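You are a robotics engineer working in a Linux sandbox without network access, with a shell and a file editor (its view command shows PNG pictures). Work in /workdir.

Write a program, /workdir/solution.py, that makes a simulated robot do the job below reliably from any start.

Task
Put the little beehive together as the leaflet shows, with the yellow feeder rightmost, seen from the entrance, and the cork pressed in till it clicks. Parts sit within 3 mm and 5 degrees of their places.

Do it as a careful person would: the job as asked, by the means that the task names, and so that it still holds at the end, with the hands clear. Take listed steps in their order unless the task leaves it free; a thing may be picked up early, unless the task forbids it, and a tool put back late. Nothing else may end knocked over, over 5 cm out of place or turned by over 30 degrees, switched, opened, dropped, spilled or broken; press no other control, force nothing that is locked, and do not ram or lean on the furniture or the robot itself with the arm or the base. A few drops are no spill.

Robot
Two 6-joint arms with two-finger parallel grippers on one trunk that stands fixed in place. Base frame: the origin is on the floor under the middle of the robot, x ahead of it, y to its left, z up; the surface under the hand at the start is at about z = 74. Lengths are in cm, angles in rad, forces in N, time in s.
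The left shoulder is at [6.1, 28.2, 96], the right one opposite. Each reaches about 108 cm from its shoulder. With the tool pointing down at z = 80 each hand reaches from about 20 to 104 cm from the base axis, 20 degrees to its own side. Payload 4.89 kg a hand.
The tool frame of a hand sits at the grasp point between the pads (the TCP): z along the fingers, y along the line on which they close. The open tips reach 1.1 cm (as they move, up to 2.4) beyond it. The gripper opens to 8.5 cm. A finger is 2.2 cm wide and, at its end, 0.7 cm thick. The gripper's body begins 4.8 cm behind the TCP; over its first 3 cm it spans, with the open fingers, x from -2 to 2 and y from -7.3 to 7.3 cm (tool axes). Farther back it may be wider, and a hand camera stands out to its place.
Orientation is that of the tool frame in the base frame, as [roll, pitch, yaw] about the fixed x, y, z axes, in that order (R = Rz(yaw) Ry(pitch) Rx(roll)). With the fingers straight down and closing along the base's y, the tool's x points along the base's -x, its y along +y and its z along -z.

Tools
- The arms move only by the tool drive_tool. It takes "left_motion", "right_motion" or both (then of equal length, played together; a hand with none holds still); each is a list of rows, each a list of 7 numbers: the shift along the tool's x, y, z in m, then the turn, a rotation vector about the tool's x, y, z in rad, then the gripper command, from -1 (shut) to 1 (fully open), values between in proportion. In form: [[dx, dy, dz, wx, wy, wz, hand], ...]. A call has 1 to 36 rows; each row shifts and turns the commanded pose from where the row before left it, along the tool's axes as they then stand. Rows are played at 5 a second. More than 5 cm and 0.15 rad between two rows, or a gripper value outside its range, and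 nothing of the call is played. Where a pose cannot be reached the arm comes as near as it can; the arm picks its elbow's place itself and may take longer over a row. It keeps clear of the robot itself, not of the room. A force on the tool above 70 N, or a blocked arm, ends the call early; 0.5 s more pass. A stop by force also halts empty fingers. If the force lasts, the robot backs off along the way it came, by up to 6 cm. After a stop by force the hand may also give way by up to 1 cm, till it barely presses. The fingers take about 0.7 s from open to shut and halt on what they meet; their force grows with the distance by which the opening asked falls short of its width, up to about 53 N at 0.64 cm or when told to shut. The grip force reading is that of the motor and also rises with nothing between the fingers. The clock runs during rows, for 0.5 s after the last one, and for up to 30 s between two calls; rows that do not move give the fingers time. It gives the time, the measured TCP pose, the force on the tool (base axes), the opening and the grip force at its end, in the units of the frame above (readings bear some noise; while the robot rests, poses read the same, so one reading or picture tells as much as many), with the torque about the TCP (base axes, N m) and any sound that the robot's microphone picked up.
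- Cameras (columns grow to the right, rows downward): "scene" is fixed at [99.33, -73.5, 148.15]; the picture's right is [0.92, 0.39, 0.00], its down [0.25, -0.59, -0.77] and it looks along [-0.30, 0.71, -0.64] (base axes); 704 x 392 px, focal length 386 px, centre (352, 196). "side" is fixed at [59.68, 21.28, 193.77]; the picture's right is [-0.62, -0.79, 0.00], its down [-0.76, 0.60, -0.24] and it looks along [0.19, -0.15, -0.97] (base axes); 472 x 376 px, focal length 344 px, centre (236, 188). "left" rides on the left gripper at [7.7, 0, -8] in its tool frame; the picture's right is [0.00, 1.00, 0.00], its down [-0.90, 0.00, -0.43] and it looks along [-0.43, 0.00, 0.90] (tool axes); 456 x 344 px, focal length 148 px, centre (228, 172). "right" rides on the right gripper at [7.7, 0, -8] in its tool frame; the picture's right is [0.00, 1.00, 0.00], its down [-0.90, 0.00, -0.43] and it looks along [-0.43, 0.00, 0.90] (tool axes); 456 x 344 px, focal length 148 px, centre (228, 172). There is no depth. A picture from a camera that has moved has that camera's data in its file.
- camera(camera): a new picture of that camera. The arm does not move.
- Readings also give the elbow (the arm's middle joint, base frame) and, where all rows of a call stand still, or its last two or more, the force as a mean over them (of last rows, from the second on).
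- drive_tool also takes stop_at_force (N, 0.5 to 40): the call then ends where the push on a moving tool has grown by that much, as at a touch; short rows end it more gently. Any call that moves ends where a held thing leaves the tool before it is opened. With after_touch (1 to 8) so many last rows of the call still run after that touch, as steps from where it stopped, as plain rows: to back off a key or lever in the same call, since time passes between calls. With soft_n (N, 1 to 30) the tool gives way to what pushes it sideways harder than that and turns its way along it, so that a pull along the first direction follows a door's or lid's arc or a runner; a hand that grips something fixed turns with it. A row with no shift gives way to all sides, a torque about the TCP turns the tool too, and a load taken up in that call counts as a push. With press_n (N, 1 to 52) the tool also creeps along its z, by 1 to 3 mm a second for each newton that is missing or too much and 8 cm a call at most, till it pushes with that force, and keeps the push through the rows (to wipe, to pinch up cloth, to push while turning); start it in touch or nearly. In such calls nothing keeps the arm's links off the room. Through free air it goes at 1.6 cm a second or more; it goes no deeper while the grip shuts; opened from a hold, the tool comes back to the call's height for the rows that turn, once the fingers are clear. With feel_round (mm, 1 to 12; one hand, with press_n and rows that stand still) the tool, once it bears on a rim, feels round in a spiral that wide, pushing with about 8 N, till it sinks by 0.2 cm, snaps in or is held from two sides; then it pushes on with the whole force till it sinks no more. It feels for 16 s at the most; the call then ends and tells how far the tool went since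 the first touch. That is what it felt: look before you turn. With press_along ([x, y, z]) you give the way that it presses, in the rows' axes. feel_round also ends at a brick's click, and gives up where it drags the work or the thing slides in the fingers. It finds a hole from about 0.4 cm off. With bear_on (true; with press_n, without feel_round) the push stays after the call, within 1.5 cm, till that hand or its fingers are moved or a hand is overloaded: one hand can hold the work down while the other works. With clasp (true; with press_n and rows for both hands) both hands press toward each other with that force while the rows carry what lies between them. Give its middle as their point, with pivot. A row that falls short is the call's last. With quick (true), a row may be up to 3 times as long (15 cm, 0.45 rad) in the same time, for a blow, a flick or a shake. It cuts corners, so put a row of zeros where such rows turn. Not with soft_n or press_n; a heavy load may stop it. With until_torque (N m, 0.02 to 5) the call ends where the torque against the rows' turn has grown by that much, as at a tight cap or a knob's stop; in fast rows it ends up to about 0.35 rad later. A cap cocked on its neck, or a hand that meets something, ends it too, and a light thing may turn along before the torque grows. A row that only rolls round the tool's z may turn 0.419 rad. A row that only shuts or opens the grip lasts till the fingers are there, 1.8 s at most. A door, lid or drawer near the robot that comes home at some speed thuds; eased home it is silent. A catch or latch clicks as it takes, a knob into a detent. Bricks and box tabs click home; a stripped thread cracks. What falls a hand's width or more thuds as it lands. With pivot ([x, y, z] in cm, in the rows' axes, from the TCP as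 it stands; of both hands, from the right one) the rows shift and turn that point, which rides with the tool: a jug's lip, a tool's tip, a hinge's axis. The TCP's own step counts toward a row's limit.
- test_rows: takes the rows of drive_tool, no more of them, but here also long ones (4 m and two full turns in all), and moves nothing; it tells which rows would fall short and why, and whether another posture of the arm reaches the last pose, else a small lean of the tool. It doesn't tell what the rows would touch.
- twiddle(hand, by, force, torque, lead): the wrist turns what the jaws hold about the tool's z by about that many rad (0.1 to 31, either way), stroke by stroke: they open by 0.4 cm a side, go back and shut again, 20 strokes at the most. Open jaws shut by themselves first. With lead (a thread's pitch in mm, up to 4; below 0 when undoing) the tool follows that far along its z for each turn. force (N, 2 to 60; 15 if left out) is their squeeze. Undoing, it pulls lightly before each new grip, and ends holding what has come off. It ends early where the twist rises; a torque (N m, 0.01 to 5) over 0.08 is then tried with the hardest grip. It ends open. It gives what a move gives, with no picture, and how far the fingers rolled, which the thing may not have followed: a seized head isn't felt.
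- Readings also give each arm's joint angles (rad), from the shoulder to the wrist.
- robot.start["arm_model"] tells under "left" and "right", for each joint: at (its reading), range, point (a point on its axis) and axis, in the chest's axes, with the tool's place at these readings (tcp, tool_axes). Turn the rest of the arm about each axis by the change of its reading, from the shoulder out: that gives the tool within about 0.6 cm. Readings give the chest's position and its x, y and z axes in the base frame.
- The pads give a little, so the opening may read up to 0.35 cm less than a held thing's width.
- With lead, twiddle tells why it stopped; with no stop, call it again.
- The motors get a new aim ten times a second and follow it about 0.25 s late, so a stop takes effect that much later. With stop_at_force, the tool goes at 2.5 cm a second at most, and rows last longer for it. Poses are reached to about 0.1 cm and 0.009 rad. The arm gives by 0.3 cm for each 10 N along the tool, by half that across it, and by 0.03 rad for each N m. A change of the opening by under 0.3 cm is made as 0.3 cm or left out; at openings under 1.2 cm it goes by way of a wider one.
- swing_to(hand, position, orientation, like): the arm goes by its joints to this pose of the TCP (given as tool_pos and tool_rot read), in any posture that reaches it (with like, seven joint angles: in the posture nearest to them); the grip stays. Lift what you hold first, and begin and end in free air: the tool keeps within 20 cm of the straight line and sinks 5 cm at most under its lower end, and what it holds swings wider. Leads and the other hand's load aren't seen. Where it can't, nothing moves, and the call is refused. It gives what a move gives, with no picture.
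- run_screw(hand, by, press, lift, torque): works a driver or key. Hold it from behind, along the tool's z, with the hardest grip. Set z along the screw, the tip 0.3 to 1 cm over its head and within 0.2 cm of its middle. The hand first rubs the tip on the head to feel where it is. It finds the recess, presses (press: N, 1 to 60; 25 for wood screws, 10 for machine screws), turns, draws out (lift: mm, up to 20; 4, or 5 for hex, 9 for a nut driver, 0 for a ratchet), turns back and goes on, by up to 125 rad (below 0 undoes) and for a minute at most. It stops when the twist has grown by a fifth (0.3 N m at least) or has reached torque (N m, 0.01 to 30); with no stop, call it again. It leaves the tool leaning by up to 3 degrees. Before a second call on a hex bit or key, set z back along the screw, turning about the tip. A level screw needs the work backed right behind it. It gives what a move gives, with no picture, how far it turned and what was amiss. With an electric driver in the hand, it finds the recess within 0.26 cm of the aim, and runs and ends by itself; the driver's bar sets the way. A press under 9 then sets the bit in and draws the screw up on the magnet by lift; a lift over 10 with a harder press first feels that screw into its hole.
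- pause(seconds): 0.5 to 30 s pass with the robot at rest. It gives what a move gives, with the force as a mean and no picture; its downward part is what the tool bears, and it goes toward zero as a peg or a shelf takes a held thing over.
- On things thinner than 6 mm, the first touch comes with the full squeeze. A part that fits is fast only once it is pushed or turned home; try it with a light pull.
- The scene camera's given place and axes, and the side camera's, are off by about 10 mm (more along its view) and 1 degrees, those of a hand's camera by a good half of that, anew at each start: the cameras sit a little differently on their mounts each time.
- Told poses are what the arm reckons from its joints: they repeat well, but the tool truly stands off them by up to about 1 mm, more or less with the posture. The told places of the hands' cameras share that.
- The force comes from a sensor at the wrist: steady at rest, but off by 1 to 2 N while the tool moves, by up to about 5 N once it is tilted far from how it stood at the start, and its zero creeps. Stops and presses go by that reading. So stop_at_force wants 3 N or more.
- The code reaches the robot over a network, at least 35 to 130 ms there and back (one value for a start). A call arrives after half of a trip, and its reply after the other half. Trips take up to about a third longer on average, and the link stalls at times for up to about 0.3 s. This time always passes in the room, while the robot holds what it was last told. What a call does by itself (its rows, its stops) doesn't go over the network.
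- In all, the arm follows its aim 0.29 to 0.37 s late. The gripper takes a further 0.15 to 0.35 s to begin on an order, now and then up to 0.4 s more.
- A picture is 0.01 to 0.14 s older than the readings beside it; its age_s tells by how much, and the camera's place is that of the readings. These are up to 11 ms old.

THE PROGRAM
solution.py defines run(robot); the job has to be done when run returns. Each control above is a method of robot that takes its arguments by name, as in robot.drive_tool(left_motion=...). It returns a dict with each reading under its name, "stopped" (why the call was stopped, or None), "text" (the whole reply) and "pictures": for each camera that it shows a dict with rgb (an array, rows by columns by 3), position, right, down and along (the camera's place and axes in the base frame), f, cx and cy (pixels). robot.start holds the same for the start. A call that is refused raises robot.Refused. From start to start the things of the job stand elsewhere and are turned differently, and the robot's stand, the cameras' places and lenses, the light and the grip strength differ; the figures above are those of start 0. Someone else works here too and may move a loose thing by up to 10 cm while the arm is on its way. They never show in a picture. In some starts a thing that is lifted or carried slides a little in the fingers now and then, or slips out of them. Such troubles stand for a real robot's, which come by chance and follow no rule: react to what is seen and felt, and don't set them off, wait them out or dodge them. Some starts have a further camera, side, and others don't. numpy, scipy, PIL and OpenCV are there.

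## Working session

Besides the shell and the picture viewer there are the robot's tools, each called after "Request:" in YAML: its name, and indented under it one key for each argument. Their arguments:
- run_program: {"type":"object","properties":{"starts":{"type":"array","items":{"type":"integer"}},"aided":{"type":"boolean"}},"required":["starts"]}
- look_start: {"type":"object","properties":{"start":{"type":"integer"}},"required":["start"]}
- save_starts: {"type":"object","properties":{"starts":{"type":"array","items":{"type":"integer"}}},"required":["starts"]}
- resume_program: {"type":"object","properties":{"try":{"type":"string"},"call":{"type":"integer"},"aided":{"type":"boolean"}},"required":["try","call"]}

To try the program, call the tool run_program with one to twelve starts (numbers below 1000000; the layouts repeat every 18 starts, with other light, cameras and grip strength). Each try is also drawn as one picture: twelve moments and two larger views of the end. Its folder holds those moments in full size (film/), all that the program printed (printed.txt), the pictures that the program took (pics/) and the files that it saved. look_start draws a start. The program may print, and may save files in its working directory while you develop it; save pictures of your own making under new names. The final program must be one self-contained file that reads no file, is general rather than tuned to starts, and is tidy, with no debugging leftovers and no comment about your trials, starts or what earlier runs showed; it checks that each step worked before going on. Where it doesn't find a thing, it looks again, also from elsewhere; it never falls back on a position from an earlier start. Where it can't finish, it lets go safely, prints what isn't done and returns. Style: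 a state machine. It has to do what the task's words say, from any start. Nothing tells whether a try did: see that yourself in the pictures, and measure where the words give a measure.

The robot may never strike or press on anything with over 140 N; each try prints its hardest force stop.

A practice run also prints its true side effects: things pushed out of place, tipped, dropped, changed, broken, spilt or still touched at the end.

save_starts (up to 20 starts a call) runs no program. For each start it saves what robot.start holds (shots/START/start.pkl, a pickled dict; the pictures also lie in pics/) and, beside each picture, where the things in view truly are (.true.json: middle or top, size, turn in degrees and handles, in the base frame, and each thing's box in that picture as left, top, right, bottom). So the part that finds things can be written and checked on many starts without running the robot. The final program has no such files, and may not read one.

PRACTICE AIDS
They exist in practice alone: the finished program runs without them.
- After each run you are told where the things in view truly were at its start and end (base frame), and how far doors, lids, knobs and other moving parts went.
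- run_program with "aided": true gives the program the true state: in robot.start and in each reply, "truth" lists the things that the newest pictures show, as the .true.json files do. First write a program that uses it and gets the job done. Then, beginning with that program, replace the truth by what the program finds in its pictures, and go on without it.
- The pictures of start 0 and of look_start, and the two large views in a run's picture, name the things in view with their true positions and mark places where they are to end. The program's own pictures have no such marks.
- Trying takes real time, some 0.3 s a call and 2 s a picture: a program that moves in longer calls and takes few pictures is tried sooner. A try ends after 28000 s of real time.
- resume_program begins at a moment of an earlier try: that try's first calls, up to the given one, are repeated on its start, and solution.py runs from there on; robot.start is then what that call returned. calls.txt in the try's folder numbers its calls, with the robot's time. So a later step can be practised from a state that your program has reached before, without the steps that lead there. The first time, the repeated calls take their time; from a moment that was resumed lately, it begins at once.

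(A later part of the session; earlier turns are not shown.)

Request:
run_program:
  starts: [72,73,74,75,76,77,78,79,80,81,82,83]
  aided: true

```text
start 72: the program ran to its end; ended at 1313 s after 850 calls; force stops 0; side effects: none; picture: runs/026_start72/film.png
truly, at the start (base frame, cm): hive floor middle [81.9, 9.7, 75.9], turned -85.0 degrees; entrance block middle [99.5, 5.3, 75.0], turned 68.0 degrees; deep hive box middle [96.0, 53.5, 79.8], turned 87.0 degrees; deep frame middle [68.6, 49.2, 80.5], turned -8.0 degrees; deep frame middle [77.2, 48.0, 80.5], turned -8.0 degrees; deep frame middle [81.4, 47.4, 80.5], turned -8.0 degrees; frame feeder middle [72.9, 48.6, 80.5], turned -8.0 degrees; queen excluder middle [72.3, 30.8, 75.5], turned 0.0 degrees; shallow hive box middle [94.8, -31.6, 78.2], turned 112.0 degrees; shallow frame middle [67.0, -32.8, 78.9], turned 12.0 degrees; shallow frame middle [71.2, -31.9, 78.9], turned 12.0 degrees; shallow frame middle [75.5, -31.0, 78.9], turned 12.0 degrees; shallow frame middle [95.6, -13.3, 77.3], turned 45.0 degrees; inner cover middle [93.3, 28.4, 75.5], turned -2.0 degrees; hive roof middle [72.4, -13.3, 76.7], turned 5.0 degrees; cork bung middle [89.0, -3.9, 75.1], turned 4.0 degrees
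truly, at the end (base frame, cm): hive floor middle [82.0, 9.7, 75.9], turned -85.0 degrees; entrance block middle [77.1, 9.3, 76.2], turned 95.0 degrees; deep hive box middle [83.5, 9.9, 83.0], turned 95.0 degrees; deep frame middle [83.4, 11.7, 83.1], turned -85.0 degrees; deep frame middle [83.6, 8.2, 83.1], turned -85.0 degrees; deep frame middle [83.1, 15.2, 83.1], turned -85.0 degrees; frame feeder middle [83.9, 4.7, 83.1], turned -85.0 degrees; queen excluder middle [83.6, 9.8, 89.8], turned -85.0 degrees; shallow hive box middle [83.6, 9.7, 94.9], turned 95.0 degrees; shallow frame middle [83.3, 14.9, 95.0], turned 95.0 degrees; shallow frame middle [83.5, 11.5, 95.0], turned 95.0 degrees; shallow frame middle [83.8, 8.0, 95.0], turned 95.0 degrees; shallow frame middle [84.0, 4.6, 95.0], turned 95.0 degrees; inner cover middle [87.5, 8.6, 100.5], turned -5.0 degrees; hive roof middle [87.3, 8.5, 104.1], turned -5.0 degrees; cork bung middle [87.6, 8.6, 100.3], turned -3.0 degrees
#374 seat TROUBLE Trouble('the left arm fell short of its pose')
#395 carry TROUBLE Trouble("the hive isn't seen where it stood")
#415 carry TROUBLE Trouble("the hive isn't seen where it stood")
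#436 carry TROUBLE Trouble("the hive isn't seen where it stood")
#455 carry TROUBLE Trouble("the hive isn't seen where it stood")
#625 seat TROUBLE Trouble("the roof doesn't go into its place")
#628 set_down TROUBLE Trouble("the roof isn't seen in the fingers")
#639 found roof [93.  32.1 76.6] up [0. 0. 1.] err [-0.01  0.11 -0.05] yaw -0.0 tilt 0.1/0
#667 check TROUBLE Trouble("the roof doesn't sit in its place")
#694 check TROUBLE Trouble("the roof doesn't sit in its place")
#796 seat TROUBLE Trouble("the roof doesn't go into its place")
The hive is built.
calls 850 real 1329

start 73: the program ran to its end; ended at 1194 s after 652 calls; force stops 0; side effects: none; picture: runs/026_start73/film.png
truly, at the start (base frame, cm): hive floor middle [84.3, -0.5, 75.9], turned -93.0 degrees; entrance block middle [64.3, -1.4, 75.0], turned -119.0 degrees; deep hive box middle [99.0, 42.8, 79.8], turned -18.0 degrees; deep frame middle [66.4, 41.4, 80.5], turned -8.0 degrees; deep frame middle [74.9, 40.2, 80.5], turned -8.0 degrees; deep frame middle [79.2, 39.6, 80.5], turned -8.0 degrees; frame feeder middle [70.7, 40.8, 80.5], turned -8.0 degrees; queen excluder middle [74.0, 23.7, 75.5], turned -5.0 degrees; shallow hive box middle [96.4, -43.1, 78.2], turned -94.0 degrees; shallow frame middle [64.2, -41.7, 77.3], turned -5.0 degrees; shallow frame middle [92.1, -19.7, 77.3], turned 28.0 degrees; shallow frame middle [77.1, -40.2, 78.9], turned -12.0 degrees; shallow frame middle [101.3, -9.7, 77.3], turned 168.0 degrees; inner cover middle [96.5, 21.6, 75.5], turned 28.0 degrees; hive roof middle [74.0, -20.8, 76.7], turned 3.0 degrees; cork bung middle [66.5, 12.5, 75.1], turned 102.0 degrees
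truly, at the end (base frame, cm): hive floor middle [77.5, 0.4, 75.9], turned 105.0 degrees; entrance block middle [82.2, 1.7, 76.2], turned -75.0 degrees; deep hive box middle [76.0, 0.0, 83.0], turned -75.0 degrees; deep frame middle [75.5, 1.7, 83.1], turned -75.0 degrees; deep frame middle [77.4, -5.2, 83.1], turned -75.0 degrees; deep frame middle [76.4, -1.7, 83.1], turned -75.0 degrees; frame feeder middle [74.7, 5.1, 83.1], turned -75.0 degrees; queen excluder middle [75.9, 0.0, 89.8], turned -75.0 degrees; shallow hive box middle [76.0, 0.1, 94.9], turned -75.0 degrees; shallow frame middle [75.6, 1.7, 95.0], turned 105.0 degrees; shallow frame middle [77.4, -5.0, 95.0], turned 105.0 degrees; shallow frame middle [76.5, -1.7, 95.0], turned -75.0 degrees; shallow frame middle [74.6, 5.1, 95.0], turned 106.0 degrees; inner cover middle [76.1, 0.0, 100.1], turned -75.0 degrees; hive roof middle [76.1, 0.0, 103.7], turned -75.0 degrees; cork bung middle [76.1, 0.0, 99.9], turned 94.0 degrees
#341 seat TROUBLE Trouble("the shallow frame isn't seen in the fingers")
#344 set_down TROUBLE Trouble("the shallow frame isn't seen in the fingers")
#357 found shallow frame [69.7 22.1 77.4] up [-0.05 -0.01  1.  ] err [ 0.06 -0.11  0.07] yaw 0.6 tilt 2.6/0
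#397 seat TROUBLE Trouble('the left arm fell short of its pose')
#417 found inner cover [ 74.9  -7.6 100.4] up [ 0.07 -0.    1.  ] err [ 0.11 -0.03 -0.09] yaw -0.4 tilt 4.3/4
#423 grasp TROUBLE Trouble("the roof wasn't between the fingers")
#431 grasp TROUBLE Trouble("the roof wasn't between the fingers")
#439 grasp TROUBLE Trouble("the roof wasn't between the fingers")
#447 grasp TROUBLE Trouble("the roof wasn't between the fingers")
#455 grasp TROUBLE Trouble("the roof wasn't between the fingers")
#468 carry TROUBLE Trouble("the hive isn't seen where it stood")
#487 carry TROUBLE Trouble("the hive isn't seen where it stood")
#506 carry TROUBLE Trouble("the hive isn't seen where it stood")
#525 carry TROUBLE Trouble("the hive isn't seen where it stood")
#545 carry TROUBLE Trouble("the hive isn't seen where it stood")
#593 press TROUBLE Trouble("the cork isn't seen in the fingers")
The hive is built.
calls 652 real 1133

start 74: the program ran to its end; ended at 316 s after 153 calls; force stops 0; side effects: bh deep0 is still touched; picture: runs/026_start74/film.png
truly, at the start (base frame, cm): hive floor middle [80.5, 5.4, 75.9], turned 84.0 degrees; entrance block middle [63.2, -0.9, 75.0], turned -89.0 degrees; deep hive box middle [101.1, 49.0, 79.8], turned 103.0 degrees; deep frame middle [70.6, 43.7, 80.5], turned -20.0 degrees; deep frame middle [78.7, 40.8, 80.5], turned -20.0 degrees; deep frame middle [82.7, 39.3, 80.5], turned -20.0 degrees; frame feeder middle [74.6, 42.2, 80.5], turned -20.0 degrees; queen excluder middle [73.3, 24.0, 75.5], turned 0.0 degrees; shallow hive box middle [97.1, -35.0, 78.2], turned -151.0 degrees; shallow frame middle [68.1, -31.9, 78.9], turned -10.0 degrees; shallow frame middle [72.4, -32.6, 78.9], turned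 -10.0 degrees; shallow frame middle [76.6, -33.4, 78.9], turned -10.0 degrees; shallow frame middle [93.2, -16.9, 77.3], turned 144.0 degrees; inner cover middle [105.0, 18.4, 75.5], turned 2.0 degrees; hive roof middle [72.7, -14.8, 76.7], turned 3.0 degrees; cork bung middle [65.0, 12.0, 75.1], turned 175.0 degrees
truly, at the end (base frame, cm): hive floor middle [80.5, 5.4, 75.9], turned 84.0 degrees; entrance block middle [85.4, 4.8, 76.2], turned -96.0 degrees; deep hive box middle [79.0, 5.6, 83.0], turned 84.0 degrees; deep frame middle [91.8, 53.9, 87.5], turned -90.0 degrees; deep frame middle [78.7, 40.8, 80.5], turned -20.0 degrees; deep frame middle [82.7, 39.3, 80.5], turned -20.0 degrees; frame feeder middle [74.6, 42.2, 80.5], turned -20.0 degrees; queen excluder middle [73.3, 24.0, 75.5], turned 0.0 degrees; shallow hive box middle [97.1, -35.0, 78.2], turned -151.0 degrees; shallow frame middle [68.1, -31.9, 78.9], turned -10.0 degrees; shallow frame middle [72.4, -32.6, 78.9], turned -10.0 degrees; shallow frame middle [76.6, -33.4, 78.9], turned -10.0 degrees; shallow frame middle [93.2, -16.9, 77.3], turned 144.0 degrees; inner cover middle [105.0, 18.4, 75.5], turned 2.0 degrees; hive roof middle [72.7, -14.8, 76.7], turned 3.0 degrees; cork bung middle [65.0, 12.0, 75.1], turned 175.0 degrees
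#88 carry TROUBLE Trouble('the deep frame left the fingers')
#115 found deep frame [71.2 28.6 77.1] up [-0.95 -0.29  0.08] err [-0.06  0.18 -0.14] yaw 68.6 tilt 85.6/88
#115 turn deep frame to [97. 54. 79.] up [ 0.  -1.   0.1] cost 14
#130 set_down TROUBLE Trouble('the left arm fell short of its pose')
#131 recover TROUBLE Trouble('the left arm fell short of its pose')
#132 recover TROUBLE Trouble('the left arm fell short of its pose')
#133 recover TROUBLE Trouble('the left arm fell short of its pose')
#134 recover TROUBLE Trouble('the left arm fell short of its pose')
#135 recover TROUBLE Trouble('the left arm fell short of its pose')
#136 recover TROUBLE Trouble('the left arm fell short of its pose')
#137 recover TROUBLE Trouble('the left arm fell short of its pose')
#138 recover TROUBLE Trouble('the left arm fell short of its pose')
#139 recover TROUBLE Trouble('the left arm fell short of its pose')
#140 recover TROUBLE Trouble('the left arm fell short of its pose')
#141 recover TROUBLE Trouble('the left arm fell short of its pose')
#142 recover TROUBLE Trouble('the left arm fell short of its pose')
#143 recover TROUBLE Trouble('the left arm fell short of its pose')
#144 recover TROUBLE Trouble('the left arm fell short of its pose')
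#145 recover TROUBLE Trouble('the left arm fell short of its pose')
#146 recover TROUBLE Trouble('the left arm fell short of its pose')
#147 recover TROUBLE Trouble('the left arm fell short of its pose')
#148 recover TROUBLE Trouble('the left arm fell short of its pose')
#149 recover TROUBLE Trouble('the left arm fell short of its pose')
#150 recover TROUBLE Trouble('the left arm fell short of its pose')
#151 recover TROUBLE Trouble('the left arm fell short of its pose')
Not done (the left arm fell short of its pose): deep frame, deep frame, deep frame, feeder, queen excluder, shallow box, shallow frame, shallow frame, shallow frame, shallow frame, inner cover, cork, roof
calls 153 real 481

start 75: the program ran to its end; ended at 694 s after 434 calls; force stops 0; side effects: none; picture: runs/026_start75/film.png
truly, at the start (base frame, cm): hive floor middle [83.5, 0.0, 75.9], turned -90.0 degrees; entrance block middle [66.0, 7.7, 75.0], turned -170.0 degrees; deep hive box middle [99.3, 41.3, 79.8], turned 26.0 degrees; deep frame middle [70.3, 38.5, 80.5], turned -9.0 degrees; deep frame middle [78.8, 37.1, 80.5], turned -9.0 degrees; deep frame middle [83.0, 36.4, 80.5], turned -9.0 degrees; frame feeder middle [74.5, 37.8, 80.5], turned -9.0 degrees; queen excluder middle [74.9, 19.6, 75.5], turned 7.0 degrees; shallow hive box middle [94.9, -39.8, 78.2], turned 117.0 degrees; shallow frame middle [69.3, -45.7, 77.3], turned -101.0 degrees; shallow frame middle [62.4, -26.7, 77.3], turned 177.0 degrees; shallow frame middle [98.1, -15.9, 77.3], turned -157.0 degrees; shallow frame middle [79.7, -36.5, 78.9], turned 0.0 degrees; inner cover middle [105.5, 11.6, 75.5], turned -162.0 degrees; hive roof middle [74.5, -19.5, 76.7], turned 0.0 degrees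; cork bung middle [90.7, -16.2, 75.1], turned 48.0 degrees
truly, at the end (base frame, cm): hive floor middle [83.5, 0.0, 75.9], turned -90.0 degrees; entrance block middle [78.6, 0.0, 76.2], turned -90.0 degrees; deep hive box middle [85.0, 0.1, 83.0], turned -90.0 degrees; deep frame middle [85.0, 5.4, 83.1], turned -90.0 degrees; deep frame middle [84.9, 1.9, 83.1], turned -90.0 degrees; deep frame middle [85.1, -1.6, 83.1], turned -90.0 degrees; frame feeder middle [84.9, -5.1, 83.1], turned -90.0 degrees; queen excluder middle [84.9, 0.1, 89.8], turned -90.0 degrees; shallow hive box middle [84.9, 0.1, 94.9], turned 90.0 degrees; shallow frame middle [84.9, -1.5, 95.0], turned -90.0 degrees; shallow frame middle [84.9, 5.5, 95.0], turned -90.0 degrees; shallow frame middle [84.8, -5.0, 95.0], turned 90.0 degrees; shallow frame middle [85.0, 2.0, 95.0], turned 90.0 degrees; inner cover middle [84.9, 0.2, 100.1], turned -90.0 degrees; hive roof middle [85.0, 0.3, 103.7], turned -90.0 degrees; cork bung middle [84.9, 0.2, 99.9], turned 1.0 degrees
#381 grasp TROUBLE Trouble("the cork wasn't between the fingers")
The hive is built.
calls 434 real 896

start 76: the program ran to its end; ended at 770 s after 454 calls; force stops 0; side effects: none; picture: runs/026_start76/film.png
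truly, at the start (base frame, cm): hive floor middle [97.9, -2.5, 75.9], turned -24.0 degrees; entrance block middle [72.2, 6.9, 75.0], turned -155.0 degrees; deep hive box middle [102.8, 42.7, 79.8], turned 118.0 degrees; deep frame middle [65.8, 37.5, 80.5], turned 7.0 degrees; deep frame middle [74.3, 38.5, 80.5], turned 7.0 degrees; deep frame middle [78.6, 39.0, 80.5], turned 7.0 degrees; frame feeder middle [70.1, 38.0, 80.5], turned 7.0 degrees; queen excluder middle [71.0, 18.5, 75.5], turned 0.0 degrees; shallow hive box middle [98.1, -40.2, 78.2], turned 151.0 degrees; shallow frame middle [66.5, -36.3, 78.9], turned -3.0 degrees; shallow frame middle [70.8, -36.6, 78.9], turned -3.0 degrees; shallow frame middle [93.0, -20.7, 77.3], turned -32.0 degrees; shallow frame middle [79.4, -37.1, 78.9], turned -3.0 degrees; inner cover middle [93.8, 20.4, 75.5], turned 1.0 degrees; hive roof middle [72.6, -18.6, 76.7], turned -1.0 degrees; cork bung middle [79.2, -4.9, 75.1], turned 135.0 degrees
truly, at the end (base frame, cm): hive floor middle [72.1, 0.5, 75.9], turned 0.0 degrees; entrance block middle [72.0, -4.3, 76.2], turned 180.0 degrees; deep hive box middle [72.2, 2.0, 83.0], turned 0.0 degrees; deep frame middle [66.9, 2.0, 83.1], turned 0.0 degrees; deep frame middle [73.8, 2.0, 83.1], turned 0.0 degrees; deep frame middle [70.3, 2.0, 83.1], turned 0.0 degrees; frame feeder middle [77.4, 1.9, 83.1], turned 0.0 degrees; queen excluder middle [72.2, 2.0, 89.8], turned 0.0 degrees; shallow hive box middle [72.3, 2.0, 94.9], turned 180.0 degrees; shallow frame middle [67.1, 2.0, 95.0], turned 0.0 degrees; shallow frame middle [77.5, 2.0, 95.0], turned 0.0 degrees; shallow frame middle [74.1, 2.0, 95.0], turned 0.0 degrees; shallow frame middle [70.5, 2.0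, 95.0], turned 0.0 degrees; inner cover middle [72.4, 2.0, 100.1], turned 0.0 degrees; hive roof middle [72.4, 2.1, 103.7], turned 0.0 degrees; cork bung middle [72.4, 2.0, 99.9], turned 138.0 degrees
The hive is built.
calls 454 real 858

start 77: the program ran to its end; ended at 1056 s after 597 calls; force stops 0; side effects: none; picture: runs/026_start77/film.png
truly, at the start (base frame, cm): hive floor middle [86.7, -9.6, 75.9], turned -95.0 degrees; entrance block middle [104.1, -3.5, 75.0], turned -30.0 degrees; deep hive box middle [101.5, 34.5, 79.8], turned -160.0 degrees; deep frame middle [68.0, 24.5, 80.5], turned 9.0 degrees; deep frame middle [76.5, 25.9, 80.5], turned 9.0 degrees; deep frame middle [80.8, 26.6, 80.5], turned 9.0 degrees; frame feeder middle [72.3, 25.2, 80.5], turned 9.0 degrees; queen excluder middle [73.3, 9.0, 75.5], turned 0.0 degrees; shallow hive box middle [93.3, -57.1, 78.2], turned 168.0 degrees; shallow frame middle [63.7, -46.2, 78.4], turned -155.0 degrees; shallow frame middle [72.2, -55.8, 77.3], turned 97.0 degrees; shallow frame middle [76.7, -45.2, 78.1], turned -90.0 degrees; shallow frame middle [92.6, -30.9, 77.3], turned 56.0 degrees; inner cover middle [98.4, 10.1, 75.5], turned -6.0 degrees; hive roof middle [75.9, -29.1, 76.7], turned 1.0 degrees; cork bung middle [69.4, -11.5, 75.1], turned -72.0 degrees
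truly, at the end (base frame, cm): hive floor middle [71.5, -10.1, 75.9], turned 90.0 degrees; entrance block middle [76.4, -10.2, 76.2], turned 91.0 degrees; deep hive box middle [69.9, -10.2, 83.0], turned -90.0 degrees; deep frame middle [69.8, -15.5, 83.1], turned 90.0 degrees; deep frame middle [69.9, -12.0, 83.1], turned 90.0 degrees; deep frame middle [69.9, -8.5, 83.1], turned -90.0 degrees; frame feeder middle [70.1, -5.0, 83.1], turned -90.0 degrees; queen excluder middle [69.8, -10.3, 89.8], turned 90.0 degrees; shallow hive box middle [69.8, -10.4, 94.9], turned -90.0 degrees; shallow frame middle [69.7, -8.7, 95.0], turned -90.0 degrees; shallow frame middle [69.8, -12.2, 95.0], turned -91.0 degrees; shallow frame middle [69.7, -15.7, 95.0], turned 90.0 degrees; inner cover middle [69.7, -10.3, 100.1], turned -91.0 degrees; hive roof middle [69.8, -10.3, 103.7], turned -91.0 degrees; cork bung middle [69.7, -10.3, 99.9], turned 35.0 degrees; low frame holder middle [71.8, -45.9, 78.0], turned 1.0 degrees
#236 found queen excluder [76.1  7.5 75.4] up [-0.  0.  1.] err [-0.05 -0.06 -0.06] yaw -0.1 tilt 0.2/0
#425 carry TROUBLE Trouble("the cork isn't seen in the fingers")
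#444 carry TROUBLE Trouble("the cork isn't seen in the fingers")
#461 carry TROUBLE Trouble('the cork left the fingers')
#482 found cork [ 98.8 -28.4  75. ] up [-0.04  0.07 -1.  ] 
#482 drag cork to [ 95. -19.  76.] up [-0.   0.1 -1. ] cost -1
#510 found cork [ 98.7 -27.6  75.2] up [ 0.07 -0.06 -1.  ] err [ 0.02 -0.07  0.15] yaw -19.7 tilt 174.3/180
#510 turn cork to [90. -5. 75.] up [1.  0.  0.1] cost 10
#520 grasp TROUBLE Trouble("the cork isn't seen in the fingers")
#528 turn cork to [ 94. -44.  74.] up [0. 0. 1.] cost 5
The hive is built.
calls 597 real 1093

start 78: the program ran to its end; ended at 756 s after 462 calls; force stops 0; side effects: none; picture: runs/026_start78/film.png
truly, at the start (base frame, cm): hive floor middle [83.1, 0.1, 75.9], turned 13.0 degrees; entrance block middle [67.1, 6.3, 75.0], turned -163.0 degrees; deep hive box middle [101.4, 40.9, 79.8], turned -175.0 degrees; deep frame middle [71.4, 42.3, 80.5], turned -29.0 degrees; deep frame middle [78.9, 38.2, 80.5], turned -29.0 degrees; deep frame middle [82.7, 36.1, 80.5], turned -29.0 degrees; frame feeder middle [75.2, 40.3, 80.5], turned -29.0 degrees; queen excluder middle [72.2, 19.8, 75.5], turned 1.0 degrees; shallow hive box middle [98.2, -42.9, 78.2], turned -12.0 degrees; shallow frame middle [68.8, -39.0, 78.9], turned -10.0 degrees; shallow frame middle [63.2, -40.7, 77.3], turned -179.0 degrees; shallow frame middle [97.3, -21.5, 77.3], turned 140.0 degrees; shallow frame middle [81.5, -41.3, 78.9], turned -10.0 degrees; inner cover middle [100.0, 20.3, 75.5], turned -9.0 degrees; hive roof middle [73.6, -22.9, 76.7], turned 0.0 degrees; cork bung middle [67.8, 0.8, 75.1], turned -124.0 degrees
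truly, at the end (base frame, cm): hive floor middle [79.5, -0.3, 75.9], turned 75.0 degrees; entrance block middle [84.3, -1.6, 76.2], turned -104.0 degrees; deep hive box middle [78.1, 0.1, 83.0], turned 75.0 degrees; deep frame middle [76.8, -5.1, 83.1], turned -105.0 degrees; deep frame middle [77.7, -1.6, 83.1], turned -105.0 degrees; deep frame middle [78.6, 1.7, 83.1], turned -105.0 degrees; frame feeder middle [79.4, 5.1, 83.1], turned -105.0 degrees; queen excluder middle [78.1, 0.1, 89.8], turned 75.0 degrees; shallow hive box middle [78.0, 0.1, 94.9], turned 75.0 degrees; shallow frame middle [76.6, -4.9, 95.0], turned 75.0 degrees; shallow frame middle [77.5, -1.6, 95.0], turned -105.0 degrees; shallow frame middle [79.3, 5.2, 95.0], turned 75.0 degrees; shallow frame middle [78.4, 1.8, 95.0], turned 75.0 degrees; inner cover middle [78.0, 0.0, 100.1], turned -105.0 degrees; hive roof middle [78.0, 0.0, 103.7], turned -104.0 degrees; cork bung middle [78.0, 0.0, 99.9], turned -116.0 degrees
The hive is built.
calls 462 real 834

start 79: the program ran to its end; ended at 765 s after 500 calls; force stops 0; side effects: none; picture: runs/026_start79/film.png
truly, at the start (base frame, cm): hive floor middle [82.5, 6.4, 75.9], turned -90.0 degrees; entrance block middle [64.9, 8.5, 75.0], turned -65.0 degrees; deep hive box middle [94.8, 43.0, 79.8], turned 7.0 degrees; deep frame middle [66.5, 44.3, 80.5], turned 5.0 degrees; deep frame middle [75.1, 45.1, 80.5], turned 5.0 degrees; deep frame middle [79.4, 45.5, 80.5], turned 5.0 degrees; frame feeder middle [70.8, 44.7, 80.5], turned 5.0 degrees; queen excluder middle [74.0, 26.1, 75.5], turned -1.0 degrees; shallow hive box middle [95.3, -12.5, 78.2], turned -174.0 degrees; shallow frame middle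 [85.2, -29.0, 77.3], turned -29.0 degrees; shallow frame middle [93.7, -39.9, 77.3], turned 102.0 degrees; shallow frame middle [73.3, -28.1, 78.1], turned -82.0 degrees; shallow frame middle [94.7, -28.8, 77.3], turned 42.0 degrees; inner cover middle [105.6, 19.0, 75.5], turned 64.0 degrees; hive roof middle [74.5, -14.5, 76.7], turned 0.0 degrees; cork bung middle [68.0, -3.3, 75.1], turned -167.0 degrees
truly, at the end (base frame, cm): hive floor middle [82.6, 6.4, 75.9], turned -90.0 degrees; entrance block middle [77.8, 6.3, 76.2], turned -90.0 degrees; deep hive box middle [84.2, 6.3, 83.0], turned -90.0 degrees; deep frame middle [84.2, 4.6, 83.1], turned -90.0 degrees; deep frame middle [84.2, 11.6, 83.1], turned -90.0 degrees; deep frame middle [84.1, 8.2, 83.1], turned -90.0 degrees; frame feeder middle [84.3, 1.1, 83.1], turned -90.0 degrees; queen excluder middle [84.3, 6.3, 89.8], turned -90.0 degrees; shallow hive box middle [84.4, 6.2, 94.9], turned -90.0 degrees; shallow frame middle [84.5, 4.5, 95.0], turned -90.0 degrees; shallow frame middle [84.5, 7.9, 95.0], turned 90.0 degrees; shallow frame middle [84.5, 1.0, 95.0], turned -90.0 degrees; shallow frame middle [84.5, 11.4, 95.0], turned 90.0 degrees; inner cover middle [84.5, 6.3, 100.1], turned 90.0 degrees; hive roof middle [84.6, 6.4, 103.7], turned 90.0 degrees; cork bung middle [84.5, 6.3, 99.9], turned -168.0 degrees
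#305 grasp TROUBLE Trouble('the shallow frame left the fingers')
#315 found shallow frame [ 85.8 -30.4  77.4] up [0.04 0.   1.  ] err [ 0.16 -0.15  0.05] yaw -0.4 tilt 2.4/0
The hive is built.
calls 500 real 954

start 80: the program ran to its end; ended at 657 s after 419 calls; force stops 0; side effects: none; picture: runs/026_start80/film.png
truly, at the start (base frame, cm): hive floor middle [81.4, -5.5, 75.9], turned -89.0 degrees; entrance block middle [67.2, -1.9, 75.0], turned -54.0 degrees; deep hive box middle [95.5, 37.4, 79.8], turned 145.0 degrees; deep frame middle [65.6, 29.3, 80.5], turned 3.0 degrees; deep frame middle [74.2, 29.8, 80.5], turned 3.0 degrees; deep frame middle [78.5, 30.0, 80.5], turned 3.0 degrees; frame feeder middle [69.9, 29.5, 80.5], turned 3.0 degrees; queen excluder middle [77.0, 13.0, 75.5], turned 6.0 degrees; shallow hive box middle [97.1, -45.7, 78.2], turned 111.0 degrees; shallow frame middle [70.4, -41.2, 78.9], turned -1.0 degrees; shallow frame middle [74.7, -41.2, 78.9], turned -1.0 degrees; shallow frame middle [79.0, -41.3, 78.9], turned -1.0 degrees; shallow frame middle [83.3, -41.3, 78.9], turned -1.0 degrees; inner cover middle [107.3, 9.8, 75.5], turned -56.0 degrees; hive roof middle [73.6, -24.1, 76.7], turned 2.0 degrees; cork bung middle [67.7, -11.7, 75.1], turned -30.0 degrees
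truly, at the end (base frame, cm): hive floor middle [81.4, -5.4, 75.9], turned -89.0 degrees; entrance block middle [76.6, -5.6, 76.2], turned -89.0 degrees; deep hive box middle [82.8, -5.3, 83.0], turned 91.0 degrees; deep frame middle [82.7, 0.0, 83.1], turned -89.0 degrees; deep frame middle [83.0, -7.1, 83.1], turned 91.0 degrees; deep frame middle [82.8, -3.6, 83.1], turned 91.0 degrees; frame feeder middle [83.0, -10.6, 83.1], turned 91.0 degrees; queen excluder middle [82.9, -5.3, 89.8], turned 91.0 degrees; shallow hive box middle [83.0, -5.4, 94.9], turned 91.0 degrees; shallow frame middle [83.1, -10.6, 95.0], turned 91.0 degrees; shallow frame middle [83.0, -7.0, 95.0], turned 91.0 degrees; shallow frame middle [82.9, -3.6, 95.0], turned 91.0 degrees; shallow frame middle [82.9, -0.2, 95.0], turned 91.0 degrees; inner cover middle [83.1, -5.5, 100.1], turned -89.0 degrees; hive roof middle [83.2, -5.5, 103.7], turned -89.0 degrees; cork bung middle [83.1, -5.5, 99.9], turned -30.0 degrees
The hive is built.
calls 419 real 697

start 81: the program ran to its end; ended at 688 s after 432 calls; force stops 0; side effects: none; picture: runs/026_start81/film.png
truly, at the start (base frame, cm): hive floor middle [81.1, -0.1, 75.9], turned -93.0 degrees; entrance block middle [68.6, 4.2, 75.0], turned 89.0 degrees; deep hive box middle [101.8, 38.7, 79.8], turned -9.0 degrees; deep frame middle [67.6, 43.2, 80.5], turned -19.0 degrees; deep frame middle [75.7, 40.4, 80.5], turned -19.0 degrees; deep frame middle [79.8, 39.0, 80.5], turned -19.0 degrees; frame feeder middle [71.6, 41.8, 80.5], turned -19.0 degrees; queen excluder middle [75.3, 19.3, 75.5], turned 3.0 degrees; shallow hive box middle [92.9, -30.4, 78.2], turned -93.0 degrees; shallow frame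 middle [66.5, -41.1, 78.9], turned -3.0 degrees; shallow frame middle [70.8, -41.3, 78.9], turned -3.0 degrees; shallow frame middle [75.1, -41.6, 78.9], turned -3.0 degrees; shallow frame middle [99.2, -13.9, 77.3], turned -86.0 degrees; inner cover middle [104.2, 15.8, 75.5], turned -12.0 degrees; hive roof middle [72.4, -18.7, 76.7], turned 2.0 degrees; cork bung middle [68.1, -4.1, 75.1], turned 52.0 degrees
truly, at the end (base frame, cm): hive floor middle [81.1, 0.1, 75.9], turned -94.0 degrees; entrance block middle [76.2, 0.4, 76.2], turned 86.0 degrees; deep hive box middle [82.6, -0.1, 83.0], turned -94.0 degrees; deep frame middle [82.8, 5.1, 83.1], turned -94.0 degrees; deep frame middle [82.7, 1.6, 83.1], turned -94.0 degrees; deep frame middle [82.4, -1.7, 83.1], turned -94.0 degrees; queen excluder middle [82.6, 0.0, 89.8], turned -94.0 degrees; shallow hive box middle [82.5, 0.0, 94.9], turned -94.0 degrees; shallow frame middle [82.4, -1.7, 95.0], turned 86.0 degrees; shallow frame middle [82.8, 5.3, 95.0], turned 86.0 degrees; shallow frame middle [82.6, 1.8, 95.0], turned 86.0 degrees; shallow frame middle [82.1, -5.2, 95.0], turned -94.0 degrees; inner cover middle [82.5, -0.1, 100.1], turned 86.0 degrees; hive roof middle [82.5, 0.0, 103.7], turned -94.0 degrees; cork bung middle [82.5, -0.1, 99.9], turned 49.0 degrees; tall frame holder middle [73.6, 41.1, 79.6], turned -19.0 degrees
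The hive is built.
calls 432 real 707

start 82: the program ran to its end; ended at 686 s after 421 calls; force stops 0; side effects: none; picture: runs/026_start82/film.png
truly, at the start (base frame, cm): hive floor middle [79.0, 0.3, 75.9], turned -92.0 degrees; entrance block middle [65.4, 1.9, 75.0], turned 78.0 degrees; deep hive box middle [96.2, 40.9, 79.8], turned 113.0 degrees; deep frame middle [65.6, 37.4, 80.5], turned 2.0 degrees; deep frame middle [74.1, 37.7, 80.5], turned 2.0 degrees; deep frame middle [78.4, 37.9, 80.5], turned 2.0 degrees; frame feeder middle [69.8, 37.5, 80.5], turned 2.0 degrees; queen excluder middle [73.5, 20.7, 75.5], turned 11.0 degrees; shallow hive box middle [98.7, -20.3, 78.2], turned -105.0 degrees; shallow frame middle [65.2, -35.5, 78.9], turned 2.0 degrees; shallow frame middle [74.2, -46.3, 77.3], turned -82.0 degrees; shallow frame middle [88.9, -41.0, 77.3], turned -139.0 degrees; shallow frame middle [78.1, -35.1, 78.9], turned 2.0 degrees; inner cover middle [98.6, 19.5, 75.5], turned -9.0 degrees; hive roof middle [74.5, -19.5, 76.7], turned 0.0 degrees; cork bung middle [102.0, -4.4, 75.1], turned 71.0 degrees
truly, at the end (base frame, cm): hive floor middle [79.0, 0.3, 75.9], turned -92.0 degrees; entrance block middle [74.1, 0.5, 76.2], turned 89.0 degrees; deep hive box middle [80.6, 0.3, 83.0], turned 89.0 degrees; deep frame middle [80.8, 5.5, 83.1], turned -91.0 degrees; deep frame middle [80.6, -1.4, 83.1], turned -91.0 degrees; deep frame middle [80.6, 2.1, 83.1], turned -91.0 degrees; frame feeder middle [80.5, -4.9, 83.1], turned -91.0 degrees; queen excluder middle [80.6, 0.4, 89.8], turned -91.0 degrees; shallow hive box middle [80.7, 0.5, 94.9], turned -91.0 degrees; shallow frame middle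 [80.5, -4.8, 95.0], turned 89.0 degrees; shallow frame middle [80.6, 2.2, 95.0], turned -91.0 degrees; shallow frame middle [80.7, 5.8, 95.0], turned -91.0 degrees; shallow frame middle [80.5, -1.3, 95.0], turned 89.0 degrees; inner cover middle [80.8, 0.5, 100.1], turned -91.0 degrees; hive roof middle [80.8, 0.5, 103.7], turned -92.0 degrees; cork bung middle [80.8, 0.5, 99.9], turned 71.0 degrees
#183 carry TROUBLE Trouble('the queen excluder left the fingers')
#192 found queen excluder [73.4 20.7 75.5] up [-0.  0.  1.] err [-0.   -0.07 -0.02] yaw -0.5 tilt 0.1/0
The hive is built.
calls 421 real 705

start 83: the program ran to its end; ended at 1347 s after 752 calls; force stops 0; side effects: none; picture: runs/026_start83/film.png
truly, at the start (base frame, cm): hive floor middle [83.5, 10.0, 75.9], turned -90.0 degrees; entrance block middle [69.7, 16.6, 75.0], turned 122.0 degrees; deep hive box middle [95.3, 52.5, 79.8], turned 10.0 degrees; deep frame middle [67.0, 48.3, 80.5], turned -6.0 degrees; deep frame middle [75.5, 47.4, 80.5], turned -6.0 degrees; deep frame middle [79.8, 47.0, 80.5], turned -6.0 degrees; frame feeder middle [71.3, 47.9, 80.5], turned -6.0 degrees; queen excluder middle [72.9, 30.9, 75.5], turned -2.0 degrees; shallow hive box middle [96.1, -30.3, 78.2], turned 125.0 degrees; shallow frame middle [67.4, -25.2, 78.9], turned 3.0 degrees; shallow frame middle [62.4, -23.4, 77.3], turned 3.0 degrees; shallow frame middle [74.7, -36.4, 77.3], turned -108.0 degrees; shallow frame middle [96.7, 2.8, 77.3], turned 9.0 degrees; inner cover middle [98.6, 30.6, 75.5], turned -161.0 degrees; hive roof middle [77.2, -8.6, 76.7], turned 2.0 degrees; cork bung middle [66.8, 4.2, 75.1], turned 27.0 degrees
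truly, at the end (base frame, cm): hive floor middle [83.6, 10.0, 75.9], turned -90.0 degrees; entrance block middle [78.7, 10.1, 76.2], turned 90.0 degrees; deep hive box middle [85.1, 9.9, 83.0], turned -90.0 degrees; deep frame middle [85.2, 15.2, 83.1], turned -90.0 degrees; deep frame middle [85.2, 11.7, 83.1], turned -90.0 degrees; deep frame middle [85.2, 8.3, 83.1], turned -90.0 degrees; frame feeder middle [85.2, 4.8, 83.1], turned -90.0 degrees; queen excluder middle [85.1, 9.9, 89.8], turned -90.0 degrees; shallow hive box middle [85.1, 10.0, 94.9], turned 90.0 degrees; shallow frame middle [85.1, 11.7, 95.0], turned 91.0 degrees; shallow frame middle [85.1, 15.2, 95.0], turned 90.0 degrees; shallow frame middle [85.2, 8.2, 95.0], turned -90.0 degrees; shallow frame middle [85.1, 4.8, 95.0], turned -89.0 degrees; inner cover middle [92.3, 29.7, 75.5], turned -78.0 degrees; hive roof middle [77.2, -8.6, 76.7], turned 2.0 degrees; cork bung middle [92.2, 29.7, 75.8], turned 42.0 degrees
#46 found shallow frame [ 62.7 -23.5  77.3] up [ 0.04 -0.    1.  ] err [ 0.26 -0.15 -0.01] yaw 0.0 tilt 2.5/0
#329 carry TROUBLE Trouble('the shallow frame left the fingers')
#343 found shallow frame [65.7 -2.6 76. ] up [-0.98  0.2  -0.02] err [ 0.2  -0.12  0.  ] yaw 84.4 tilt 91.3/93
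#343 turn shallow frame to [77. 29. 79.] up [ 0.  -1.   0.2] cost 8
#361 turn shallow frame to [66. 24. 74.] up [0. 0. 1.] cost 4
#471 seat TROUBLE Trouble("the shallow frame doesn't go into its place")
#563 check TROUBLE Trouble("the shallow frame isn't seen in its place")
#573 found shallow frame [84.9  5.1 98.6] up [-0.05  0.37  0.93] err [ 0.19  0.32 -0.02] yaw 0.7 tilt 21.7/21
#573 turn shallow frame to [70. 26. 74.] up [0. 0. 1.] cost 3
#668 check TROUBLE Trouble("the cork hasn't clicked")
#675 press TROUBLE Trouble("the cork isn't seen in the fingers")
Not done (not found: cork): cork, roof
calls 752 real 1308
```

```bash
cd /workdir; cat src/a_head.py src/g_arm.py src/i_hand.py
```

```text
"""Assembles the little beehive with a two-armed robot.

The parts are found with the hand cameras by fitting solid models to the pictures.  A state machine
then takes them one by one, in the leaflet's order, through find, grasp, carry, seat and check.
Lengths are in cm and angles in rad; a pose is a 4 x 4 matrix in the robot's base frame.
"""
import contextlib
import dataclasses
import enum
import functools
import itertools

import cv2
import numpy as np
from scipy.spatial import ConvexHull
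from scipy.spatial.transform import Rotation

HANDS = ("left", "right")
UP = np.array([0.0, 0.0, 1.0])


# ---------------------------------------------------------------------------------------- poses

def shift(x=0.0, y=0.0, z=0.0):
    pose = np.eye(4)
    pose[:3, 3] = x, y, z
    return pose


def turn(x=0.0, y=0.0, z=0.0):
    """The pose of a rotation vector."""
    pose = np.eye(4)
    pose[:3, :3] = cv2.Rodrigues(np.array([x, y, z], float))[0]
    return pose


def upright(x, y, z, yaw):
    return shift(x, y, z) @ turn(z=yaw)


def tool_down(x, y, z, yaw=0.0, lean=0.0):
    """The tool pointing down, its camera behind it as seen along yaw, its fingers leaning ahead by lean."""
    return upright(x, y, z, yaw) @ turn(y=np.pi - lean)


def pose_of(position, axes):
    pose = shift(*position)
    pose[:3, :3] = Rotation.from_matrix(np.transpose(axes)).as_matrix()
    return pose


def inverse(pose):
    out = np.eye(4)
    out[:3, :3] = pose[:3, :3].T
    out[:3, 3] = -pose[:3, :3].T @ pose[:3, 3]
    return out


def carried(pose, points):
    return points @ pose[:3, :3].T + pose[:3, 3]


def rotation_vector(pose):
    return Rotation.from_matrix(pose[:3, :3]).as_rotvec()


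def yaw_of(pose):
    return np.arctan2(pose[1, 0] - pose[0, 1], pose[0, 0] + pose[1, 1])


def tilt_of(pose):
    return np.arccos(np.clip(pose[2, 2], -1, 1))


def apart(a, b):
    """Distance and angle between two poses."""
    return np.linalg.norm(a[:3, 3] - b[:3, 3]), np.linalg.norm(rotation_vector(inverse(a) @ b))


def blend(a, b, share):
    """The pose that lies this share of the straight way from a to b."""
    pose = a @ turn(*share * rotation_vector(inverse(a) @ b))
    pose[:3, 3] = a[:3, 3] + share * (b[:3, 3] - a[:3, 3])
    return pose


def wrapped(angle, period=2 * np.pi):
    return (angle + period / 2) % period - period / 2


def unit(vectors):
    return vectors / np.maximum(np.linalg.norm(vectors, axis=-1, keepdims=True), 1e-9)



# ------------------------------------------------------------------------------- arms and routes

LEAST_SLACK = 0.4       # of the arm's full stretch that stays unused
MOST_ROLL = 2.93        # of the last joint
LINK_RADIUS = 5.5


class Arm:
    """Works out how one arm stands for poses of its tool."""

    def __init__(self, start, hand):
        told = start["arm_model"][hand]
        chest = pose_of(start["chest position"], start["chest axes"])
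        tool = chest @ pose_of(told["tcp"], told["tool_axes"])
        axes = np.array(told["axis"]) @ chest[:3, :3].T
        self.base, shoulder, _, elbow, forearm_end, knuckle, flange = carried(chest, np.array(told["point"]))
        wrist = knuckle + axes[5] * ((flange - knuckle) @ axes[5])
        across = axes[1] * np.sign(np.cross(wrist - self.base, axes[1])[2])
        self.wrist = carried(inverse(tool), wrist)
        self.offset, self.forearm_offset = across @ (wrist - self.base), across @ (forearm_end - self.base)
        self.upper_arm = np.linalg.norm(np.cross(across, elbow - shoulder))
        self.forearm = np.linalg.norm(np.cross(across, forearm_end - elbow))
        link = unit(np.cross(across, tool[:3, 2]))
        self.link = link @ (knuckle - wrist)
        self.roll_sign = np.sign(axes[6] @ tool[:3, 2])
        self.roll_zero = told["at"][6] + self.roll_sign * np.arctan2(link @ tool[:3, 1], link @ tool[:3, 0])

    def postures(self, poses):
        """For an array of poses: the unused stretch, the last joint's angle and points along the links."""
        wrist = poses[..., :3, :3] @ self.wrist + poses[..., :3, 3]
        x, y, _ = np.moveaxis(wrist - self.base, -1, 0)
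        heading = np.arctan2(y, x) - np.arcsin(np.clip(self.offset / np.hypot(x, y), -1, 1))
        ahead = np.stack([np.cos(heading), np.sin(heading), 0 * heading], axis=-1)
        across = np.cross(UP, ahead)
        link = unit(np.cross(across, poses[..., :3, 2]))
        roll = wrapped(self.roll_zero - self.roll_sign * np.arctan2((link * poses[..., :3, 1]).sum(axis=-1),
                                                                    (link * poses[..., :3, 0]).sum(axis=-1)))
        knuckle = wrist + self.link * link
        out, rise = ((knuckle - self.base) * ahead).sum(axis=-1), knuckle[..., 2] - self.base[2]
        span = np.hypot(out, rise)
        lift = np.arctan2(rise, out) + np.arccos(np.clip(
            (self.upper_arm ** 2 + span ** 2 - self.forearm ** 2) / (2 * self.upper_arm * span), -1, 1))[...]
        elbow = self.base + self.forearm_offset * across + self.upper_arm * (
            np.cos(lift)[..., None] * ahead + np.sin(lift)[..., None] * UP)
        end = knuckle + (self.forearm_offset - self.offset) * across
        links = [wrist + 5 * poses[..., :3, 2], wrist, knuckle, (knuckle + end) / 2]
        links += [end + share * (elbow - end) for share in (0, 0.2, 0.4)]
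        return self.upper_arm + self.forearm - span, roll, np.stack(links, axis=-2)

    def strain(self, poses, solids=()):
        """How awkward the poses are for the arm; infinite where it can't take them among the solids."""
        slack, roll, links = self.postures(poses)
        for model, pose in solids:
            if pose[2, 3] + model.high[2] + LINK_RADIUS > links[..., 2].min():
                outside = np.abs(carried(inverse(pose), links) - model.middle) - (model.high - model.middle)
                slack = slack * (np.linalg.norm(np.maximum(outside, 0), axis=-1).min(axis=-1) > LINK_RADIUS)
        inward = -(poses[..., :2, 2] * unit(poses[..., :2, 3] - self.base[:2])).sum(axis=-1)
        flatness = np.maximum(poses[..., 2, 2] + 0.64, 0)
        cost = (np.maximum(4 - slack, 0) / 2 + np.maximum(1.2 - slack, 0) * 2 + np.maximum(np.abs(roll) - 2.6, 0) * 2
                + np.maximum(inward, 0) * 3 + flatness * (2 + 12 * (1 + inward)))
        from_above = (poses[..., 2, 2] < -0.2) & (np.abs(poses[..., 2, 1]) < 0.75) & (inward < 0.55)
        return np.where((slack > LEAST_SLACK) & (np.abs(roll) < MOST_ROLL) & from_above, cost, np.inf)


class Skyline:
    """How high things stand over each square centimetre, for moving above them."""
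    CORNER, SIZE = np.array([0, -120]), (160, 240)

    def __init__(self, things, headroom=0.0):
        self.tops = np.full(self.SIZE, TABLE_HEIGHT, np.float32)
        for thing in things:
            self.tops = np.maximum(self.tops, self.covered(thing.points) * np.float32(thing.points[:, 2].max()))
        self.tops += headroom
        self.front = min(thing.points[:, 0].min() for thing in things) if things else 0
        self.grown = {room: cv2.dilate(self.tops, cv2.getStructuringElement(cv2.MORPH_ELLIPSE, (2 * room + 1,) * 2))
                      for room in (1, 2, 4, 5)}

    @classmethod
    def cells(cls, points):
        cells = np.clip(np.rint(points[..., :2] - cls.CORNER).astype(np.int32), 0, np.int32(cls.SIZE) - 1)
        return cells[..., 0], cells[..., 1]

    @classmethod
    def covered(cls, points):
        """The cells under the points' convex hull."""
        outline = cv2.convexHull(np.stack(cls.cells(points)[::-1], axis=1))
        return cv2.fillConvexPoly(np.zeros(cls.SIZE, np.uint8), outline, 1)

    def lacking(self, arm, body, poses, room=2):
        """How much each pose must rise for the body's points (in the tool frame) and the arm to pass with this room."""
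        points = np.einsum("nij,pj->npi", poses[:, :3, :3], body) + poses[:, None, :3, 3]
        lack = []
        for grown, places, margin in ((room, points, 2.0), (room + 3, arm.postures(poses)[2], LINK_RADIUS + 1)):
            lack.append((self.grown[grown][self.cells(places)] + margin - places[..., 2]).max(axis=1))
        return np.maximum(np.maximum(*lack), 0)


def arch(heights):
    """The lowest line without a dip that nowhere lies under these heights."""
    count = len(heights)
    line = np.array(heights)
    for a, b in itertools.combinations(range(count), 2):
        line[a:b + 1] = np.maximum(line[a:b + 1], np.linspace(heights[a], heights[b], b - a + 1))
    return line


def route(arm, skyline, body, start, goal, room=2):
    """Poses from above the start to above the goal, over all that stands between; None if there is no way."""
    shares = np.linspace(0, 1, 21)
    swing = yaw_of(goal @ inverse(start))
    for pull, swing in itertools.product((0, 12, 24), (swing, swing - np.copysign(2 * np.pi, swing))):
        unswung = turn(z=-swing) @ goal
        poses = np.array([turn(z=share * swing) @ blend(start, unswung, share)
                          for share in (np.clip((shares - 0.15) / 0.7, 0, 1) if pull else shares)])
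        poses[:, :3, 3] = start[:3, 3] + np.outer(shares, goal[:3, 3] - start[:3, 3])
        pulled = pull * np.minimum(4 * np.minimum(shares, 1 - shares), 1)
        poses[:, :2, 3] -= pulled[:, None] * unit(poses[:, :2, 3] - arm.base[:2])
        poses[:, 0, 3] = np.maximum(poses[:, 0, 3], min(skyline.front + 6, start[0, 3], goal[0, 3]))
        lack = skyline.lacking(arm, body, poses, room)
        lack[1:-1] = np.max([lack[:-2], lack[1:-1], lack[2:]], axis=0) if apart(start, goal)[0] > 25 else lack[1:-1]
        poses[:, 2, 3] = arch(poses[:, 2, 3] + lack)
        slack, roll, _ = arm.postures(poses)
        if slack[int(lack[0] < 0.3):].min() > room * LEAST_SLACK / 4 and np.abs(np.unwrap(roll)).max() < MOST_ROLL + 0.08:
            return list(poses)
    return None


def body_points(opening, held=None):
    """Points all over the gripper and over the (model, place) that it holds, in the tool frame."""
    points = gripper(round(opening, 1)).points[::5]
    return points if held is None else np.vstack([points, carried(held[1], held[0].points[::2])])


# ---------------------------------------------------------------------------------------- hands

ROWS_A_CALL = 36
ROW_TURN = 0.13
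FEELING_STEP = 0.45     # of a row that may end in a touch
SOFT_FORCE = 2.0        # from which a pushing hand gives way sideways


class Trouble(Exception):
    """Something went otherwise than planned."""

    def __init__(self, message, lost=None):
        super().__init__(message)
        self.lost = lost        # a thing that is no longer where it was thought to be


def evenly(path, step):
    """Poses along a path that lie no more than a step and a row's turn apart."""
    spans = [max(distance / step, angle / ROW_TURN) + 1e-6 for distance, angle in map(apart, path, path[1:])]
    ends = np.r_[0, np.cumsum(spans)]
    places = np.interp(np.linspace(0, ends[-1], int(ends[-1]) + 2)[1:], ends, np.arange(len(path)))
    before = np.minimum(places.astype(int), len(path) - 2)
    return [blend(path[index], path[index + 1], place - index) for place, index in zip(places, before)]


class Hand:
    """Drives one arm with its gripper, and takes its camera's pictures."""

    def __init__(self, robot, name):
        self.robot, self.name, self.reading = robot, name, robot.start
        self.arm = Arm(robot.start, name)
        self.rest = tool_down(*self.arm.base[:2] * [1, 1.1] + [50, 0], TABLE_HEIGHT + 34)
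        self.mount_error, self.gain = np.eye(4), 1.0
        self.opening = FULL_OPENING     # as last asked
        self.held = None                # the thing in the fingers
        self.hold = None                # its pose in the tool frame
        self.trail = []                 # the last route, by which it can back out
        self.clicked = False            # whether a click was heard since it last took something

    def read(self, quantity):
        return np.array(self.reading[f"{self.name}_{quantity}"], float)

    @property
    def pose(self):
        return pose_of(self.read("tool_pos"), Rotation.from_euler("xyz", self.read("tool_rot")).as_matrix().T)

    @property
    def width(self):
        return float(np.clip(self.read("width"), 0, FULL_OPENING))

    @property
    def body(self):
        return body_points(max(self.width, self.opening), self.held and (self.held.kind.model, self.hold))

    def play(self, steps, **options):
        """One call of drive_tool, with a row for each of these changes of pose; True if a touch ended it."""
        command = 2 * self.opening / FULL_OPENING - 1
        rows = [[*map(float, step[:3, 3] / 100), *map(float, rotation_vector(step)), command] for step in steps]
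        try:
            self.reading = self.robot.drive_tool(**{f"{self.name}_motion": rows}, **options)
        except self.robot.Refused as refusal:
            raise Trouble(str(refusal)) from refusal
        stopped = self.reading["stopped"]
        self.clicked |= any(sound in self.reading["text"].partition("heard:")[2] for sound in ("click", "snap"))
        if self.held:
            self.held.pose = self.pose @ self.hold
            if self.width < 0.6 or "left the tool" in (stopped or ""):
                lost, self.held = self.held, None
                raise Trouble(f"the {lost.kind.name} left the fingers", lost)
        if stopped and "as much as was asked" not in stopped:
            raise Trouble(stopped)
        return bool(stopped)

    def follow(self, poses, step=3.5, **options):
        """Moves along the poses and comes to rest; True if a touch ended the move."""
        while poses:
            path = evenly([self.pose] + poses, step)
            path, poses = [self.pose] + path[:ROWS_A_CALL - 1], path[ROWS_A_CALL - 1:]
            steps = [inverse(a) @ b for a, b in zip(path, path[1:])]
            if self.play(steps + [np.eye(4)] * (not poses), **options):
                return True
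            distance, angle = apart(self.pose, path[-1])
            if distance > 1 or angle > 0.08:
                raise Trouble(f"the {self.name} arm fell short of its pose")
        return False

    def feel(self, pose, force=5.0, step=FEELING_STEP):
        """Goes straight toward the pose until it touches something; True if it did."""
        return self.follow([pose], step, stop_at_force=force)

    def rise(self, skyline):
        """Goes straight up until the hand and what it holds are over all that stands round them."""
        lacking = skyline.lacking(self.arm, self.body, self.pose[None], room=1)[0]
        if lacking > 0.2 and self.feel(raised(self.pose, lacking), force=14):
            raise Trouble(f"the {self.name} hand is caught")

    def way(self, start, goal, skyline):
        return route(self.arm, skyline, self.body, start, goal) or route(self.arm, skyline, self.body, start, goal, room=1)

    def travel(self, goal, skyline):
        """Goes over all that stands in the way, to the goal or as near above it as is free."""
        back = []
        while not (way := self.way(([self.pose] + back)[-1], goal, skyline)):
            if self.held or len(back) == len(self.trail):
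                raise Trouble(f"there is no way for the {self.name} arm")
            back.append(self.trail[-1 - len(back)])
        self.follow(back, step=2)
        if way[0][2, 3] > self.pose[2, 3] + 0.3:
            self.follow(way[:1], step=2)
        self.trail = way
        self.follow(way[1:])

    def pushing(self, force):
        """The options of a move that pushes straight down with this force."""
        return {"press_n": force, "press_along": [*map(float, -UP @ self.pose[:3, :3])]}

    def push_down(self, force, **options):
        """Pushes straight down with this force, and eases off again."""
        with contextlib.suppress(Trouble):
            self.play([np.eye(4)] * 15, **self.pushing(force), **options)
        self.play([np.eye(4)] * 10, **self.pushing(6.0), soft_n=SOFT_FORCE)

    def set_opening(self, opening):
        if opening != self.opening:
            self.opening = opening
            self.play([np.eye(4)] * 2)

    def take(self, thing, hold):
        self.held, self.hold, self.clicked = thing, hold, False

    def let_go(self, opening):
        self.held = None
        self.set_opening(opening)

    def picture(self):
        return self.robot.camera(camera=self.name)["pictures"][self.name]

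    def view_of(self, picture, opening):
        clear = clear_of_gripper(picture, CAMERA_MOUNT @ self.mount_error, opening)
        return View(picture, camera_pose(picture) @ self.mount_error, clear, self.gain)

    def look(self):
        return self.view_of(self.picture(), self.width)

    def vantage(self, near, points, skyline, solids):
        """A pose beside this one, and turned as it is, from which the camera sees most of the points."""
        offsets = [(reach * np.cos(angle), reach * np.sin(angle), 0) for reach in (6, 12, 18)
                   for angle in np.arange(12) * np.pi / 6]
        poses = np.array([shift(*offset) @ near for offset in offsets])
        poses[:, 2, 3] += skyline.lacking(self.arm, self.body, poses)
        points = points[np.random.default_rng(0).permutation(len(points))[:150]]
        blank = self.view_of(self.robot.start["pictures"][self.name], self.width)
        scores = []
        for pose, strain in zip(poses, self.arm.strain(poses)):
            blank.pose = pose @ CAMERA_MOUNT
            sight = points[blank.sees(blank.project(points))] - blank.eye
            distances = np.linalg.norm(sight, axis=1)
            held = [(self.held.kind.model, pose @ self.hold)] if self.held else []
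            seen = cast(held + solids, blank.eye, unit(sight))[0] > distances - 0.1
            scores.append((1 / np.maximum(distances[seen], 14)).sum() / (1 + strain / 4) + 1e-3 * np.isfinite(strain))
        return poses[np.argmax(scores)]

    def viewpoint(self, point, heading, skyline):
        """A pose from which the camera looks down at the point from nearby, and about along this heading."""
        ways = np.array(list(itertools.product(range(-1, 40, 4), (1, 0.6, 0.3), (0.1, 0.35, 0.6))))
        poses = np.array([upright(*point, share * heading) @ tool_down(-back, 0, 13, 0, lean) for back, share, lean in ways])
        poses[:, 2, 3] += skyline.lacking(self.arm, self.body, poses)
        costs = self.arm.strain(poses) + np.linalg.norm(poses[:, :3, 3] - point, axis=1) / 4 + ways @ [0, -3, 1]
        return poses[np.argmin(costs)]
```

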